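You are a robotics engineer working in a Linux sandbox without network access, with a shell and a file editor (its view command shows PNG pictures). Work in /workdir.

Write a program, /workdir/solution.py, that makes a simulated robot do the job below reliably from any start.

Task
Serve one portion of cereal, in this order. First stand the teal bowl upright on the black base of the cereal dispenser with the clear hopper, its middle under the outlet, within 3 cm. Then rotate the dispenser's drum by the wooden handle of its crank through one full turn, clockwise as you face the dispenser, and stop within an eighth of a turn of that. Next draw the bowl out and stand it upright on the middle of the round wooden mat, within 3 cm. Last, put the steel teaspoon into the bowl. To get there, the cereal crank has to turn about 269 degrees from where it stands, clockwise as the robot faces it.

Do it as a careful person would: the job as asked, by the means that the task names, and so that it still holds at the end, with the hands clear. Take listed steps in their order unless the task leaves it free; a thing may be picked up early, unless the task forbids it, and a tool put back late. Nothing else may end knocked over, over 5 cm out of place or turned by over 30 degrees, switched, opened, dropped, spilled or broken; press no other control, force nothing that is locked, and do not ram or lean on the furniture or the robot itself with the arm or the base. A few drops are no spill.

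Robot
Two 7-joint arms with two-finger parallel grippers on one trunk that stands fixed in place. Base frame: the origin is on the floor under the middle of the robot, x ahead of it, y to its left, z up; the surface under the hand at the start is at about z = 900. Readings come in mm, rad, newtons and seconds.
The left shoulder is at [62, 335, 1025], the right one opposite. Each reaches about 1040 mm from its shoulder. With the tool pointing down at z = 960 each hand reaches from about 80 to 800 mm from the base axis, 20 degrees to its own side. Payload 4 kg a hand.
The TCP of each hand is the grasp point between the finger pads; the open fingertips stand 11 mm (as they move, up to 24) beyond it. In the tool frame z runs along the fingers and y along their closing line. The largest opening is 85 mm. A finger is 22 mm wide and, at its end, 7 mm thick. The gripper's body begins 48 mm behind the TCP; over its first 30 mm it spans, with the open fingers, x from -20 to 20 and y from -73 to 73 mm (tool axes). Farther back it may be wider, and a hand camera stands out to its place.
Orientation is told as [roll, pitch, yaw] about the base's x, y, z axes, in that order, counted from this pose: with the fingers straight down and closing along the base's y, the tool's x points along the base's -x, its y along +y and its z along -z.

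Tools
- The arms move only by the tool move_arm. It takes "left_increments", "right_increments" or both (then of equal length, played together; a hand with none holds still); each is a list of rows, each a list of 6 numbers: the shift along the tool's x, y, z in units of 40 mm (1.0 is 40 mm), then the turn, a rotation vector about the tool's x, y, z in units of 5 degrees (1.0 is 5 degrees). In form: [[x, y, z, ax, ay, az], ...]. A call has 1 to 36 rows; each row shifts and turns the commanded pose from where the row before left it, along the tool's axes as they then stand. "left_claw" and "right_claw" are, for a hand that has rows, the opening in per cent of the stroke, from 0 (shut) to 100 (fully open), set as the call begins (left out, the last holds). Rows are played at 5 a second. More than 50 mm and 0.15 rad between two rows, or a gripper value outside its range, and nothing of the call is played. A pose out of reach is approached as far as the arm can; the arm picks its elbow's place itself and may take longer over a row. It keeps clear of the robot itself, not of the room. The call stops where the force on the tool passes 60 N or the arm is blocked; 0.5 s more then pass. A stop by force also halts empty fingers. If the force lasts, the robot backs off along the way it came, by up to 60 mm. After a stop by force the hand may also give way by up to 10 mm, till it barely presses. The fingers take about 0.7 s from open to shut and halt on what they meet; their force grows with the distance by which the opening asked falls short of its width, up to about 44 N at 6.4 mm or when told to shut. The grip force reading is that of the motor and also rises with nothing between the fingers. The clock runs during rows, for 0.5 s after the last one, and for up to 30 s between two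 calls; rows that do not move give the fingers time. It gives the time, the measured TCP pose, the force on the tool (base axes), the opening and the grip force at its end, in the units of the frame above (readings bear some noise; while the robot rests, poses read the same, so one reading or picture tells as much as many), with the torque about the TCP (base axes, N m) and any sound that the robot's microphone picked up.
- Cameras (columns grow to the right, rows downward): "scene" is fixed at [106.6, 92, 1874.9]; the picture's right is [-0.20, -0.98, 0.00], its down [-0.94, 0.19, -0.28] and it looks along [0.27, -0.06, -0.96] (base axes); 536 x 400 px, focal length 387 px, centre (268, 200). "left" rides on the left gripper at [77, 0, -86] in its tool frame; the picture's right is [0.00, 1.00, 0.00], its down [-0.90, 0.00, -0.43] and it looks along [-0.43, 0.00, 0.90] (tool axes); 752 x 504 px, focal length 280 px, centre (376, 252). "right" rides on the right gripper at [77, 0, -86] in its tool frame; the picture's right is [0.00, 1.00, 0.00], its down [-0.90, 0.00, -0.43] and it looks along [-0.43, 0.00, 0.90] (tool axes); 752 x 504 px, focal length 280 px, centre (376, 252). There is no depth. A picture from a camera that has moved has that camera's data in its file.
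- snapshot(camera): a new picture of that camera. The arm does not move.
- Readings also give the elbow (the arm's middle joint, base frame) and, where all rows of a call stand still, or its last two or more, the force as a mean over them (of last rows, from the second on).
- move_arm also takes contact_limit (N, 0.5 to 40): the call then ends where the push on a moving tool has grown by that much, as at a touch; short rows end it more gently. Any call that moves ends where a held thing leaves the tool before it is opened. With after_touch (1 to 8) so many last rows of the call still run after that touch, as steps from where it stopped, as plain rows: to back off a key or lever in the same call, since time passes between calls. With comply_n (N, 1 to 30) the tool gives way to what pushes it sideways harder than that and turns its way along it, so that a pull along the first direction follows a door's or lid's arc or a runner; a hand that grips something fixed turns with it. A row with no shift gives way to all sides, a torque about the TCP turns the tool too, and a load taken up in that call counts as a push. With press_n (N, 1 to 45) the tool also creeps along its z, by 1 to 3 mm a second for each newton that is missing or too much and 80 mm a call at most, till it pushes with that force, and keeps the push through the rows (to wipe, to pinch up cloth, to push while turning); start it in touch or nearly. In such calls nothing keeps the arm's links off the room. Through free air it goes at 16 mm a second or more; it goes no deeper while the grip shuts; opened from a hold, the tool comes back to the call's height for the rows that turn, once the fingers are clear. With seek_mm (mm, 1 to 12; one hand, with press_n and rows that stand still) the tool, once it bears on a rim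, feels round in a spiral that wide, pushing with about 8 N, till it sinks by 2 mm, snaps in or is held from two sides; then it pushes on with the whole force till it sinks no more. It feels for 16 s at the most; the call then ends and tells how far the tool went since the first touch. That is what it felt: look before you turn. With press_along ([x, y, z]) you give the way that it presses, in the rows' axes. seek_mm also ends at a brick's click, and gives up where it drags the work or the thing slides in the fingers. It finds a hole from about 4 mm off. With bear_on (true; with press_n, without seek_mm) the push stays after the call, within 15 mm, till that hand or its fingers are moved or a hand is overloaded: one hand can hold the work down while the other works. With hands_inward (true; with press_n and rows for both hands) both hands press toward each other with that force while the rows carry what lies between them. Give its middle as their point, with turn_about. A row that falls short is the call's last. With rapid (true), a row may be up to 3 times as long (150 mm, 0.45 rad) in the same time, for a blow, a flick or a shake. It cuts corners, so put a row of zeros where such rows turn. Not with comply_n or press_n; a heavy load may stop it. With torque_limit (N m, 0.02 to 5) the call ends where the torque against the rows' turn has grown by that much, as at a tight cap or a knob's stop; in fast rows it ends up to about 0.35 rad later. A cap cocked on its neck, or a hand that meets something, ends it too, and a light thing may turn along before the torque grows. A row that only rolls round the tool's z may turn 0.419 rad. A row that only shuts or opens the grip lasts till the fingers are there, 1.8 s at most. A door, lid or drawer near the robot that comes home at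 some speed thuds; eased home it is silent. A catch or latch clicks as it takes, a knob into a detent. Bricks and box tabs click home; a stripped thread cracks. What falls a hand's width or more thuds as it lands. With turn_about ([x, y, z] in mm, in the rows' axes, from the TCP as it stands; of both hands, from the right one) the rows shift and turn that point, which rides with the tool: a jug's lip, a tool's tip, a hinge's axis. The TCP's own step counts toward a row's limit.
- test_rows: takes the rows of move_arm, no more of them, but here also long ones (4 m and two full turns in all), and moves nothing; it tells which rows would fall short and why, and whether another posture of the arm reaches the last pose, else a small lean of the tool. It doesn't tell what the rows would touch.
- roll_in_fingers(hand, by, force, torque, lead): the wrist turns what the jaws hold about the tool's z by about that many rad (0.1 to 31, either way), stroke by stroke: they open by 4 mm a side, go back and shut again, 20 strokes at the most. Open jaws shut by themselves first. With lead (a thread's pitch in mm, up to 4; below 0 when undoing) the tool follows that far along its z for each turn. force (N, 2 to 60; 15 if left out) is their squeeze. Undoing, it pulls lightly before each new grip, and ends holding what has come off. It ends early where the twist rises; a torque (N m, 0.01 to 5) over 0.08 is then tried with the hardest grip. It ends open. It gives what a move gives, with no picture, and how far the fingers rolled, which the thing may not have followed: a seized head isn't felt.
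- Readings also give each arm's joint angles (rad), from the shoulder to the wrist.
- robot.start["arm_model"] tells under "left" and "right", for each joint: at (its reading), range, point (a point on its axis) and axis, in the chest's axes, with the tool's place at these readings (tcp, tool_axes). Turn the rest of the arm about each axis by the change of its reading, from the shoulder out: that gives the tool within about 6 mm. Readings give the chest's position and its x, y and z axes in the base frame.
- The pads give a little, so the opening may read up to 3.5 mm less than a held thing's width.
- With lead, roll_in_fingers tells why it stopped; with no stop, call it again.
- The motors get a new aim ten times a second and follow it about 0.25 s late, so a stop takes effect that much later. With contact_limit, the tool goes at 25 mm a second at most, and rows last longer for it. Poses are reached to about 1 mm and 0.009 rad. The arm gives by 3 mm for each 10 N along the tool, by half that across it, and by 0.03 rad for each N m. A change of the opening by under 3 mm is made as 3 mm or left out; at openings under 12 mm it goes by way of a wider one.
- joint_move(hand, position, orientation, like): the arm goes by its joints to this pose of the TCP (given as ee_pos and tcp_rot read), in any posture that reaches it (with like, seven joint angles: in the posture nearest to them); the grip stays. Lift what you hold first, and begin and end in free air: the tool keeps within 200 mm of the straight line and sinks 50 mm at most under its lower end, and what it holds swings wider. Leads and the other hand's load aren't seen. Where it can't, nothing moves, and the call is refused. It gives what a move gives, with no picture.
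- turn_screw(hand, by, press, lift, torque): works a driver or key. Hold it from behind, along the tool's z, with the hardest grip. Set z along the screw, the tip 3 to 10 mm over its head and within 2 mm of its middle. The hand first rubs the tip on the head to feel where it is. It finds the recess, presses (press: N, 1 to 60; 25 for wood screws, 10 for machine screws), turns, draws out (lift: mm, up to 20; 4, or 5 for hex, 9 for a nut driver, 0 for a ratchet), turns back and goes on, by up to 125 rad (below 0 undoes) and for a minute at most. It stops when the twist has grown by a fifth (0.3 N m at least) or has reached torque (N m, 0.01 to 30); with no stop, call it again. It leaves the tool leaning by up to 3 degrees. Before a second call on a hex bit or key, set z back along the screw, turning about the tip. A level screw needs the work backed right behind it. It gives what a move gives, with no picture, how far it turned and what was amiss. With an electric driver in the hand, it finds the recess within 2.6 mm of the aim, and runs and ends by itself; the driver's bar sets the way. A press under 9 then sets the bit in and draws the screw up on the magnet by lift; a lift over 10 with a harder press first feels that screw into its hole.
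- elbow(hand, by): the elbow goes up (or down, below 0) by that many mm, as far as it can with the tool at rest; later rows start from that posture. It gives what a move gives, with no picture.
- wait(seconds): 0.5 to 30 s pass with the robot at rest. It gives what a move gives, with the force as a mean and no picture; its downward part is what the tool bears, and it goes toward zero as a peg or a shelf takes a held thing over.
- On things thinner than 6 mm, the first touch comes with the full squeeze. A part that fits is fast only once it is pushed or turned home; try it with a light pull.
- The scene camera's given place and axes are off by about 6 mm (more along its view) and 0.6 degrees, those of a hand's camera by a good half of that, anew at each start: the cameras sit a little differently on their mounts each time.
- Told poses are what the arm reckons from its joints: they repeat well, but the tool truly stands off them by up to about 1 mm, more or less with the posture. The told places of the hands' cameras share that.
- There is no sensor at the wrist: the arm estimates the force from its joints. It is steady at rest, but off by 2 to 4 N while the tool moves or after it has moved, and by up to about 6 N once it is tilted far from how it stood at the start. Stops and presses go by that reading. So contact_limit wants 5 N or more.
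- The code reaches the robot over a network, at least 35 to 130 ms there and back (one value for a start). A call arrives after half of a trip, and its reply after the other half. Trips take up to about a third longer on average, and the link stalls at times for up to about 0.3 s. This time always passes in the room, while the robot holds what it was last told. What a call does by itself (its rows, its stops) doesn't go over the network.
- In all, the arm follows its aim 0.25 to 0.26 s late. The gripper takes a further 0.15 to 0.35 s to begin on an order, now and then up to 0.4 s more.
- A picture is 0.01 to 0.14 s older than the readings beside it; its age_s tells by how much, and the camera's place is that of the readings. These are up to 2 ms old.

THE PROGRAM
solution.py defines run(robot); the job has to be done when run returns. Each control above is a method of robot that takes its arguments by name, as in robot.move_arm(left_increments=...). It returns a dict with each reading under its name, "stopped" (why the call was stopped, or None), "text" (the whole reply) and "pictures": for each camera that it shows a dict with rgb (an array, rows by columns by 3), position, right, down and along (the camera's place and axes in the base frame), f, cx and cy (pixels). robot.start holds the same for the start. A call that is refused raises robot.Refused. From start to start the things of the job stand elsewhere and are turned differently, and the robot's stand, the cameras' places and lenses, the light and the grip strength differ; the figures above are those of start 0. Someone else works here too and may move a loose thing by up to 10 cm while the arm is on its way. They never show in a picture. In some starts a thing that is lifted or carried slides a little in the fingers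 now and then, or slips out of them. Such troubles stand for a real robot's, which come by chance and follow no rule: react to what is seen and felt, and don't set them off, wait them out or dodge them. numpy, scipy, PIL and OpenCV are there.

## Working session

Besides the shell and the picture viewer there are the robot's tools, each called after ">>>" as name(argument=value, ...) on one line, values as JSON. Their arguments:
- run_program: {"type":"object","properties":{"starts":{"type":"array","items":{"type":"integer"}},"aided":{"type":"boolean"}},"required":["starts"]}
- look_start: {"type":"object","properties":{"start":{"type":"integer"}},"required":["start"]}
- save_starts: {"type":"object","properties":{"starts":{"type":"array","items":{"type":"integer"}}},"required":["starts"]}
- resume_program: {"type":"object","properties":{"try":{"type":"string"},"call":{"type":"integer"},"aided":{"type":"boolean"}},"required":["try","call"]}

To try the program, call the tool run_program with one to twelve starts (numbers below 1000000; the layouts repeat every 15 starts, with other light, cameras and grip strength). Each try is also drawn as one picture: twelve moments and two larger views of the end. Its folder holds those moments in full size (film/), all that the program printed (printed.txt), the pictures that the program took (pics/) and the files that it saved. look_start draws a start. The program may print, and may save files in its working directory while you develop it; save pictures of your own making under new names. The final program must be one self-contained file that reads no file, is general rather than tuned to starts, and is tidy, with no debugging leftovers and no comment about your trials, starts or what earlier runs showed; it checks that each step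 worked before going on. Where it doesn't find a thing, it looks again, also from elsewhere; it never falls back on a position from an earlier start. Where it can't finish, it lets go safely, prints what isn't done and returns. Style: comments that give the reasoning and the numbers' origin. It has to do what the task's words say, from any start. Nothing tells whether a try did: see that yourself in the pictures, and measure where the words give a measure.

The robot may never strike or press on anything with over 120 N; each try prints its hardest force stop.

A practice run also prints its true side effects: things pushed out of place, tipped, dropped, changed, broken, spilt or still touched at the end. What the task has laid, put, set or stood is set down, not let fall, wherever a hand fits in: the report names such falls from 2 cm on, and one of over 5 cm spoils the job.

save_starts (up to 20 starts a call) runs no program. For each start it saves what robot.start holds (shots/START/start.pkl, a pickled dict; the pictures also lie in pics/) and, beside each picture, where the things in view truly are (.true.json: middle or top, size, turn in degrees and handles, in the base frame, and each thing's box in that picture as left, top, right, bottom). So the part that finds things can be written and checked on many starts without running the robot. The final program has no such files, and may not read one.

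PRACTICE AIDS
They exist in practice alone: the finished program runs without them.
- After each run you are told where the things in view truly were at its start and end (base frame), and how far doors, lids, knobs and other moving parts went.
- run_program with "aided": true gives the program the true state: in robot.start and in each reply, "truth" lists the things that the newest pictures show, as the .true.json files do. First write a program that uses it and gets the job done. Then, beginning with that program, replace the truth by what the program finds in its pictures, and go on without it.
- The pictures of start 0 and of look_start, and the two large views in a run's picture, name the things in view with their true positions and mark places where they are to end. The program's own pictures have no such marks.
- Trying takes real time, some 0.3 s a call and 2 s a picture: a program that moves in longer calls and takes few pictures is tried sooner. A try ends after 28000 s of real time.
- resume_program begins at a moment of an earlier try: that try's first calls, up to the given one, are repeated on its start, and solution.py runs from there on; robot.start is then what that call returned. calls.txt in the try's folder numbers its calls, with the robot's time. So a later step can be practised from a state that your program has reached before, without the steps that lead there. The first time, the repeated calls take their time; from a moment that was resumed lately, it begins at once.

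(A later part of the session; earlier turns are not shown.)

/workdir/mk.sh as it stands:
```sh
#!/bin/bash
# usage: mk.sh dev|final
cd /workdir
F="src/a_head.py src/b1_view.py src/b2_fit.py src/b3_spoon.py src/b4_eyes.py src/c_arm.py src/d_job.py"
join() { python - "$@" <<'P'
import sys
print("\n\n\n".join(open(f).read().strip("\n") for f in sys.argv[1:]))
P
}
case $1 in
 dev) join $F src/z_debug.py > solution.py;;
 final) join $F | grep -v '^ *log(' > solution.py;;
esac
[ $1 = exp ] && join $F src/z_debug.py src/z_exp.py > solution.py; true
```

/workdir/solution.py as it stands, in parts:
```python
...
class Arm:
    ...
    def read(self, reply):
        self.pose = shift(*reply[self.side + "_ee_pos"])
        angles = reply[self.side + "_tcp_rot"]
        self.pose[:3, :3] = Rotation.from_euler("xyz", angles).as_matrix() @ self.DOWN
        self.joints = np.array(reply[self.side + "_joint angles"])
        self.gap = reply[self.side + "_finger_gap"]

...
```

```bash
cd /workdir; cp src/*.py dev/src_v12/; ./mk.sh final; wc -l solution.py; awk 'length>120{print FILENAME": "FNR": "length}' solution.py; grep -n "log(\|open(\|start [0-9]\|trial\|seen in run\|earlier run" solution.py; cat src/b1_view.py src/b2_fit.py src/b3_spoon.py | grep -v '^ *log('
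```

```text
1771 solution.py
241:        return np.log(self.rgb + np.float32(10)) - self.camera.white
# ------------------------------------------------------------------ pictures

HAND_CAMERA = np.array([77.0, 0.0, -86.0])  # in the tool frame
# The part of the counter that the hands may come near, as x and y ranges.
COUNTER = (120, 1100), (-700, 620)


def ramp(value, low, high):
    return np.clip((value - low) / (high - low), 0, 1)


# In log colours the counter scatters by 0.04. The things read (red - green, green - blue): bowl
# (-0.9, -0.2), mat, handle and cereal (0.2, 0.25), crock's band (-0.35, -0.27), press (0.5, 0).
COLOURS = {
    "teal": lambda r, g, b: ramp(2 * g - r - b, 0.1, 0.6),
    "wood": lambda r, g, b: ramp(np.minimum(r - g, g - b), 0.02, 0.16),
    "blue": lambda r, g, b: ramp(np.minimum(g - r, b - g), 0.08, 0.22) * ramp(2 * g - r - b, 0.45, 0.3),
    "red": lambda r, g, b: ramp(r - 2 * g + b, 0.05, 0.4),
    "dark": lambda r, g, b: ramp((r + g + b) / 3, 0.2, -0.9),
}


def blur(image, sigma):
    return cv2.GaussianBlur(image, (0, 0), sigma)


def level_grid(x_range, y_range, z, step):
    """Points on a level plane; rows run along x and columns along y."""
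    x, y = np.meshgrid(np.arange(*x_range, step), np.arange(*y_range, step), indexing="ij")
    return np.dstack([x, y, np.full(x.shape, z)])


class Camera:
    """What calibration tells of a camera: its offset from the told pose, and its white."""

    def __init__(self):
        self.offset = np.eye(4)
        self.white = np.zeros(3, np.float32)


class View:
    """One picture with its camera's pose, and a mask of the pixels that the robot leaves free."""

    def __init__(self, picture, camera, arms, side):
        self.camera, self.side = camera, side
        self.told = frame(picture["position"], picture["along"], np.array(picture["right"]))
        self.focal, self.centre = picture["f"], np.array([picture["cx"], picture["cy"]]) - 0.5
        self.rgb = np.array(picture["rgb"], np.uint8)
        rows, columns = np.indices(self.rgb.shape[:2])
        free = np.ones(rows.shape, np.uint8)
        for arm in arms:
            centres, radii = arm.balls(arm.joints)
            if arm.side == side:
                centres = centres[:Arm.LINK_BALLS]
                # The fingers begin just under the picture's middle and spread toward its corners;
                # their tips lie 135 mm from the lens.
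                across = abs(columns - self.centre[0]) / self.focal - arm.gap / 2 / 135
                outline = np.interp(across, (-0.04, -0.02, 0.18, 0.23, 0.4, 1.2), (0.4, 0.07, 0.07, 0.26, 0.28, 0.72))
                free[rows > self.centre[1] + self.focal * outline] = 0
            for centre, radius in zip(centres, radii):
                depth = (centre - self.told[:3, 3]) @ self.told[:3, 2]
                if depth > 2 * radius:
                    pixel = tuple(self.project(centre).astype(int).tolist())
                    cv2.circle(free, pixel, int(self.focal * (radius + 10) / depth), 0, -1)
        self.free = free
        self.features = {}

    @property
    def pose(self):
        return self.told @ self.camera.offset

    def project(self, points):
        local = carry(np.linalg.inv(self.pose), points)
        depth = local[..., 2:]
        return np.where(depth > 20, self.centre + self.focal * local[..., :2] / np.maximum(depth, 20), -1e4)

    def rays(self, pixels):
        """The pixels' directions in the camera's own axes."""
        flat = (pixels - self.centre) / self.focal
        return np.concatenate([flat, np.ones_like(flat[..., :1])], axis=-1)

    def sample(self, image, pixels):
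        """An image's values at a table of pixels, and which of these are free."""
        pixels = pixels.astype(np.float32)
        return (cv2.remap(image, pixels, None, cv2.INTER_LINEAR),
                cv2.remap(self.free, pixels, None, cv2.INTER_NEAREST) > 0)

    def footprint(self, points):
        """How many mm of a level plane a pixel covers there, the long way."""
        way = points - self.pose[:3, 3]
        depth = np.maximum(way @ self.pose[:3, 2], 20)
        return depth / self.focal * np.sqrt(np.linalg.norm(way, axis=-1) / abs(way[..., 2]))

    def logs(self):
        """Log colours, 0 for the counter's own; the 10 keeps the grain of blacks small."""
        return np.log(self.rgb + np.float32(10)) - self.camera.white

    def feature(self, name):
        """For each pixel, from 0 to 1, how much it has this colour."""
        if name not in self.features:
            self.features[name] = COLOURS[name](*cv2.split(blur(self.logs(), 0.7)))
        return self.features[name]


def speckle_matches(views, top):
    """Rows (view, pixel, other view, its pixel, mm per pixel) of the same speckles of the counter."""
    step, half, search = 1.5, 16, 12  # patches of 50 mm, sought within 18 mm
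    grid = level_grid(*COUNTER, top, step)
    maps = []
    for view in views:
        grey, free = view.sample(view.logs().mean(2), view.project(grid))
        usable = cv2.erode(free.astype(np.uint8), np.ones((2 * half + 9,) * 2, np.uint8)) > 0
        maps.append((blur(grey, 1) - blur(grey, 5), usable))
    matches, edge = [], half + search
    for row, column in itertools.product(*(range(edge, size - edge, 30) for size in grid.shape[:2])):
        place = grid[row, column]
        sizes = {index: view.footprint(place) for index, view in enumerate(views) if maps[index][1][row, column]}
        for a, b in itertools.combinations([index for index in sizes if sizes[index] < 4], 2):
            patch = maps[a][0][row - half:row + half + 1, column - half:column + half + 1]
            around = maps[b][0][row - edge:row + edge + 1, column - edge:column + edge + 1]
            scores = cv2.matchTemplate(around, patch, cv2.TM_CCOEFF_NORMED)
            i, j = np.unravel_index(scores.argmax(), scores.shape)
            # A true match is a sharp peak inside the window; an edge or a plain face gives a ridge.
            if (scores[i, j] > 0.65 and 0 < min(i, j) and max(i, j) < 2 * search
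                    and (scores > scores[i, j] - 0.25).sum() < 30):
                moved = [i + peak_offset(*scores[i - 1:i + 2, j]) - search,
                         j + peak_offset(*scores[i, j - 1:j + 2]) - search, 0]
                matches.append((a, views[a].project(place), b, views[b].project(place + step * np.array(moved)),
                                math.hypot(sizes[a], sizes[b])))
    return matches


def peak_offset(before, at, after):
    """Where the parabola through three evenly spaced values peaks, from the middle one."""
    return (after - before) / (2 * np.maximum(2 * at - before - after, 1e-6))


def small_pose(numbers):
    """A pose from a shift and a rotation vector."""
    pose = shift(*numbers[:3])
    pose[:3, :3] = Rotation.from_rotvec(numbers[3:]).as_matrix()
    return pose


def calibrate(views, top):
    """Set the cameras' offsets so that all views agree on the speckles; returns the counter's height."""
    cameras = list({id(view.camera): view.camera for view in views}.values())
    grid = level_grid(*COUNTER, top, 8)
    for camera in cameras:
        samples = [view.sample(view.logs(), view.project(grid)) for view in views if view.camera is camera]
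        colours = np.vstack([colours[free] for colours, free in samples])
        greys = colours.mean(1, keepdims=True)
        # Most of what lies in the counter's plane is the counter, so the median is its colour.
        camera.white = camera.white + np.median(colours - greys, 0) + np.median(greys)
    matches = speckle_matches(views, top)
    if len(matches) < 50:
        return top
    first, first_pixels, second, second_pixels, sizes = map(np.array, zip(*matches))
    ends = [(indices, np.array([views[index].rays(pixel) for index, pixel in zip(indices, pixels)]))
            for indices, pixels in ((first, first_pixels), (second, second_pixels))]
    # The task tells how far the mounts are off: 6 mm and 0.6 degrees, a hand's half of that.
    spreads = np.array([[6, 6, 12, 0.01, 0.01, 0.01]] * len(cameras))
    for view in views:
        if view.side != "scene":
            spreads[cameras.index(view.camera)] = 3, 3, 7, 0.006, 0.006, 0.006

    def misfit(numbers):
        for camera, offset in zip(cameras, numbers[1:].reshape(-1, 6) * spreads):
            camera.offset = small_pose(offset)
        poses, places = np.array([view.pose for view in views]), []
        for indices, rays in ends:
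            origins, ways = poses[indices, :3, 3], np.einsum("nij,nj->ni", poses[indices, :3, :3], rays)
            places.append(origins[:, :2] + ways[:, :2] * (top + numbers[0] - origins[:, 2:]) / ways[:, 2:])
        # The matches of a view share the error of the arm's pose, so each counts only for a little.
        return np.concatenate([((places[0] - places[1]) / sizes[:, None]).ravel(), numbers / 2, 8 * numbers[:1]])

    solution = least_squares(misfit, np.zeros(1 + spreads.size), loss="soft_l1", f_scale=0.5).x
    return top + solution[0]


# ------------------------------------------------------------------ finding things

def agreement(views, colour, points):
    """For a table of points, the colour's mean over the views that see them.

    Only where a thing truly is do views from different places agree on its colour. A point that
    only a few views see counts for less.
    """
    total = count = 0
    for view in views:
        values, free = view.sample(view.feature(colour), view.project(points))
        total, count = total + values * free, count + free
    return (total / np.maximum(count, 0.6 * len(views))).astype(np.float32)


def match_shape(image, step, distance, inside, outside, yaw=0.0):
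    """Everywhere, an image's mean within a shape less its mean around it.

    distance(x, y) is the distance from the shape's outline, below 0 within; inside and outside
    are ranges of it.
    """
    reach = np.arange(-int(240 / step), int(240 / step) + 1) * step
    x, y = np.meshgrid(reach, reach, indexing="ij")
    off = distance(x * cos(yaw) + y * sin(yaw), y * cos(yaw) - x * sin(yaw))
    masks = [(low < off) & (off <= high) for low, high in (inside, outside)]
    kernel = masks[0] / masks[0].sum() - masks[1] / masks[1].sum()
    return cv2.filter2D(image, -1, kernel, borderType=cv2.BORDER_CONSTANT)


def disc(radius):
    return lambda x, y: np.hypot(x, y) - radius


def box(front, back, half):
    return lambda x, y: np.maximum(np.maximum(front - x, x - back), abs(y) - half)


def best_place(grid, scores):
    index = np.unravel_index(scores.argmax(), scores.shape)
    return scores[index], grid[index]


class Part(NamedTuple):
    """A convex part of a thing, for fitting its outline."""

    colour: str
    points: Callable  # from the fit's numbers to points whose hull the part is
    cover: str = ""  # colour of what may hide it
    trusted: int = 1000  # the outline counts only where it runs through so many first points


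def outline_edges(view, part, points, window):
    """Where a part's outline truly runs in a view, sought within window mm of where it is expected.

    Gives, for the edges found, the weights that make their model points of the part's points, their
    outward normals and their pixels; then the number of stations at which an edge was sought.
    """
    pixels = view.project(points)
    if pixels.min() < -2000 or pixels.max() > 2500:
        return None
    corners = cv2.convexHull(pixels.astype(np.float32), returnPoints=False)[:, 0]
    sides = np.roll(pixels[corners], -1, 0) - pixels[corners]
    lengths = np.linalg.norm(sides, axis=1)
    ends = np.cumsum(lengths)
    stations = np.arange(0.5, ends[-1], max(3, ends[-1] / 120))
    side, rows = np.searchsorted(ends, stations), np.arange(len(stations))
    first, second = corners[side], corners[(side + 1) % len(corners)]
    # Half-way in the picture lies, in space, toward the nearer end.
    depths = carry(np.linalg.inv(view.pose), points)[:, 2]
    rest = (ends[side] - stations) / lengths[side]
    share = rest / depths[first] / (rest / depths[first] + (1 - rest) / depths[second])
    weights = np.zeros((len(stations), len(points)))
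    weights[rows, first], weights[rows, second] = share, 1 - share
    places, along = view.project(weights @ points), sides[side] / lengths[side, None]
    normals = along[:, ::-1] * [1, -1]

    reach = 2 + int(window * view.focal / depths.mean())
    offsets = np.arange(-reach - 3, reach + 4)
    # Each profile across the outline is a mean of five, which evens out the counter's speckles.
    table = (places[:, None, None] + offsets[:, None, None] * normals[:, None, None]
             + np.linspace(-3, 3, 5)[:, None] * along[:, None, None]).reshape(len(rows), -1, 2)
    values, free = view.sample(view.feature(part.colour), table)
    if part.cover:
        free &= view.sample(view.feature(part.cover), table)[0] < 0.2
    free[weights[:, :part.trusted].sum(1) < 0.8] = False
    profiles, free = values.reshape(len(rows), -1, 5).mean(2), free.reshape(len(rows), -1, 5).all(2)
    drops = cv2.filter2D(profiles, -1, np.array([[0.3, 0.4, 0.3, 0, -0.3, -0.4, -0.3]]))[:, 3:-3]
    free = cv2.erode(free.astype(np.uint8), np.ones((1, 7), np.uint8))[:, 3:-3] > 0
    # Of two edges alike, the nearer is taken.
    best = (drops * free * (1 - 0.4 * (offsets[3:-3] / reach) ** 2)).argmax(1)
    inner = np.clip(best, 1, 2 * reach - 1)
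    found = (best == inner) & (drops[rows, best] > 0.17) & free[rows, inner - 1] & free[rows, inner + 1]
    moved = best - reach + np.clip(peak_offset(*(drops[rows, inner + k] for k in (-1, 0, 1))), -1, 1)
    return weights[found], normals[found], (places + moved[:, None] * normals)[found], free[:, reach].sum()


def fit_outlines(views, parts, spreads, windows, least=15):
    """The numbers that bring the parts' outlines onto the pictures' edges, in ever narrower windows.

    The numbers start at 0 and are expected within their spreads. The result is None unless each
    part has the least number of edges, and a third of those sought, within 1.5 pixels.
    """
    scaled = np.zeros(len(spreads))
    for window in windows:
        found = [(index, view, *edges) for index, part in enumerate(parts) for view in views
                 if (edges := outline_edges(view, part, part.points(scaled * spreads), window))]

        def misses(scaled):
            models = [part.points(scaled * spreads) for part in parts]
            return [((view.project(weights @ models[index]) - pixels) * normals).sum(1)
                    for index, view, weights, normals, pixels, _ in found]

        def misfit(scaled):
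            # The arc tangent caps what a wrong edge can pull. The spreads settle what the
            # pictures leave open; they count double, as neighbouring edges err alike.
            cap = max(0.7, window / 4)
            return np.concatenate([*(cap * np.arctan(miss / cap) for miss in misses(scaled)), 2 * scaled])

        scaled = least_squares(misfit, scaled, max_nfev=15).x
    close, sought = np.zeros((2, len(parts)))
    for (index, *_, count), miss in zip(found, misses(scaled)):
        close[index] += (abs(miss) < 1.5).sum()
        sought[index] += count
    return scaled * spreads if (close >= np.maximum(least, sought / 3)).all() else None


# The bowl's colour ends 1.3 mm inside its rounded lip. Its lower wall mirrors the counter, so only
# the rim's edge can be trusted.
BOWL_POINTS = np.vstack([ring(RIM_R - 1.3, RIM_Z - 1.3, 64)] + [ring(radius, z, 48) for radius, z in BOWL[:-1]])
MAT_POINTS = np.vstack([ring(MAT_R, z, 48) for z in (0, -MAT_Z)])
# The base's top edge is rounded, which takes 3 mm off its outline.
BASE_POINTS = np.array(list(itertools.product((BASE_FRONT, BASE_BACK), (-BASE_HALF, BASE_HALF), (0, BASE_Z - 3))))


def handle_points(angle):
    return np.vstack([handle_place(angle, x) + ring(radius, 0, 16)[:, ::-1]
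                      for x, radius in zip((HANDLE_END, HANDLE_ROOT), HANDLE_RADII)])


# ------------------------------------------------------------------ the spoon's look

def round_kernel(size):
    return cv2.getStructuringElement(cv2.MORPH_ELLIPSE, (int(size) | 1,) * 2)


def spoon_kernels(yaw, step):
    """Weights for the three edge layers of a SpoonMap, for a spoon with its middle at the centre.

    Edges count for it where they follow its outline, and against it where they cross its handle;
    each is weighed against the counter around.
    """
    reach = np.arange(-int(90 / step), int(90 / step) + 1) * step
    a, b = np.meshgrid(reach, reach, indexing="ij")
    x, y = a * cos(yaw) + b * sin(yaw) + SPOON_LENGTH / 2, b * cos(yaw) - a * sin(yaw)
    head = (np.hypot(2 * x / HEAD_LENGTH - 1, 2 * y / HEAD_WIDTH) - 1) * (HEAD_LENGTH + HEAD_WIDTH) / 4
    off = np.minimum(head, box(HEAD_LENGTH - 5, SPOON_LENGTH, STEM_WIDTH / 2)(x, y))
    outline, around = np.exp(-(off / max(step, 1.5)) ** 2 / 2), (5 < off) & (off < 14)

    def contrast(inner, part):
        return inner * part / (inner * part).sum() - around * part / (around * part).sum()

    stem, end = (HEAD_LENGTH < x) & (x < SPOON_LENGTH - 3), x >= SPOON_LENGTH - 3
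    along = contrast(outline, stem) + contrast(outline, x <= HEAD_LENGTH) + 0.15 * contrast(outline, end)
    across = -contrast(off < -1.5, stem)
    directed = along * np.exp(2j * np.arctan2(*np.gradient(off)[::-1])) + across * np.exp(2j * yaw)
    return directed.real, directed.imag, across


class SpoonMap:
    """Views laid onto a grid on the counter and merged, to seek the spoon in.

    Its steel mirrors the room and may be of any brightness. What tells it from the speckled counter
    is the run of its edges and the lamp's image in its head.
    """

    def __init__(self, views, pose, x_range, y_range, step):
        self.pose, self.grid, self.step = pose, level_grid(x_range, y_range, SPOON_Z, step), step
        grid, layers, weights = carry(pose, self.grid), [], []
        for view in views:
            logs, free = view.sample(view.logs(), view.project(grid))
            grey = logs.mean(2)
            weights.append(cv2.erode(free.astype(np.uint8), None) / np.maximum(view.footprint(grid), 1.5) ** 2)
            # The slope is squared as a complex number, so that light-dark and dark-light read alike.
            x, y = np.gradient(blur(grey, 0.8), step)
            edges = (x + 1j * y) ** 2 / (x * x + y * y + 0.015 ** 2)
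            # Speckles are up to 13 mm wide, the lamp's image up to 26.
            even = blur(cv2.morphologyEx(grey, cv2.MORPH_CLOSE, round_kernel(13 / step)), 2 / step)
            glint = cv2.morphologyEx(even, cv2.MORPH_TOPHAT, round_kernel(28 / step))
            glint = ramp(cv2.dilate(glint, round_kernel(26 / step)), 0.12, 0.35)
            plain = ramp(blur(logs[..., 2] - logs[..., 0], 3 / step), 0.4, 0.15)
            grain = blur(grey, 2 / step) - blur(grey, 5 / step)
            grain /= np.sqrt(blur(grain ** 2, 4 / step) + 1e-4)
            layers.append([edges.real, edges.imag, abs(edges) - 0.7, glint, plain, grain])
        layers, weights = np.array(layers), np.array(weights)
        *self.edges, self.glint, self.plain, _ = (weights[:, None] * layers).sum(0) / (weights.sum(0) + 1e-3)
        # Only on the counter itself do different views show the same speckles.
        grains = weights * layers[:, -1]
        self.counter = ((grains.sum(0) ** 2 - (grains ** 2).sum(0))
                        / (weights.sum(0) ** 2 - (weights ** 2).sum(0) + 1e-3))

    def outline(self, yaw):
        """For each place of the spoon's middle, how well the edges fit."""
        return sum(cv2.filter2D(layer, -1, kernel, borderType=cv2.BORDER_CONSTANT)
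                   for layer, kernel in zip(self.edges, spoon_kernels(yaw, self.step)))

    def setting(self, yaw):
        """For each place, how far the head glints, the spoon has no colour and lies on the counter."""
        def mean(layer, xs, y):
            places = carry(turn(UP, yaw), [[x - SPOON_LENGTH / 2, y, 0] for x in xs]) / self.step
            return sum(cv2.warpAffine(layer, np.array([[1, 0, -column], [0, 1, -row]]), layer.shape[::-1],
                                      flags=cv2.INTER_NEAREST) for row, column, _ in places) / len(xs)

        whole = range(10, int(SPOON_LENGTH), 15)
        counter = blur(self.counter, 5 / self.step)
        # Counter on one side only is more often the counter's edge than a spoon beside something.
        sides = [ramp(mean(counter, whole, y), 0, 0.25) for y in (30, -30)]
        return ((0.15 + mean(self.glint, (15, 28), 0)) * ramp(mean(self.plain, whole, 0), 0.5, 0.9)
                * np.maximum(*sides) * (0.35 + 0.65 * np.minimum(*sides)))

    def best(self, rate, yaws, count=1):
        """The best (score, pose) pairs that lie apart from each other; rate(yaw) gives the scores."""
        scores, turned = np.full((2, *self.grid.shape[:2]), -1.0)
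        for yaw in yaws:
            rated = rate(yaw)
            turned[rated > scores] = yaw
            scores = np.maximum(scores, rated)
        found = []
        for _ in range(count):
            score, place = best_place(self.grid, scores)
            middle = self.pose @ standing(*place[:2], 0, turned.flat[scores.argmax()])
            found.append((score, middle @ shift(-SPOON_LENGTH / 2, 0, 0)))
            scores[np.linalg.norm(self.grid - place, axis=2) < 60] = -1
        return found
```

```bash
cd /workdir; python - <<'E'
import ast,re,collections
src=open('solution.py').read(); t=ast.parse(src)
names=collections.Counter(re.findall(r'[A-Za-z_]\w*',re.sub(r'#.*|"""[\s\S]*?"""','',src)))
defs=set()
for n in ast.walk(t):
    if isinstance(n,(ast.FunctionDef,ast.ClassDef)): defs.add(n.name)
    if isinstance(n,ast.Name) and isinstance(n.ctx,ast.Store): defs.add(n.id)
    if isinstance(n,ast.Attribute) and isinstance(n.ctx,ast.Store): defs.add(n.attr)
    if isinstance(n,ast.alias): defs.add(n.asname or n.name)
    if isinstance(n,ast.arg): defs.add(n.arg)
print([d for d in defs if names[d]<2])
# unused locals / args
for f in ast.walk(t):
    if isinstance(f,ast.FunctionDef):
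        st={n.id for n in ast.walk(f) if isinstance(n,ast.Name) and isinstance(n.ctx,ast.Store)}|{a.arg for a in f.args.args}
        ld={n.id for n in ast.walk(f) if isinstance(n,ast.Name) and isinstance(n.ctx,ast.Load)}
        u=st-ld-{'_','self'}
        if u: print(f.name,u)
E
```

```text
['run']
```

```bash
cd /workdir; ./mk.sh final; python -m py_compile solution.py && md5sum solution.py && cp solution.py dev/final_v12.py; ls runs | sed 's/.*start//' | sort -n | uniq | tail -3
```

```text
7cf6003fee279109795b759de444efb0  solution.py
122
123
124
```

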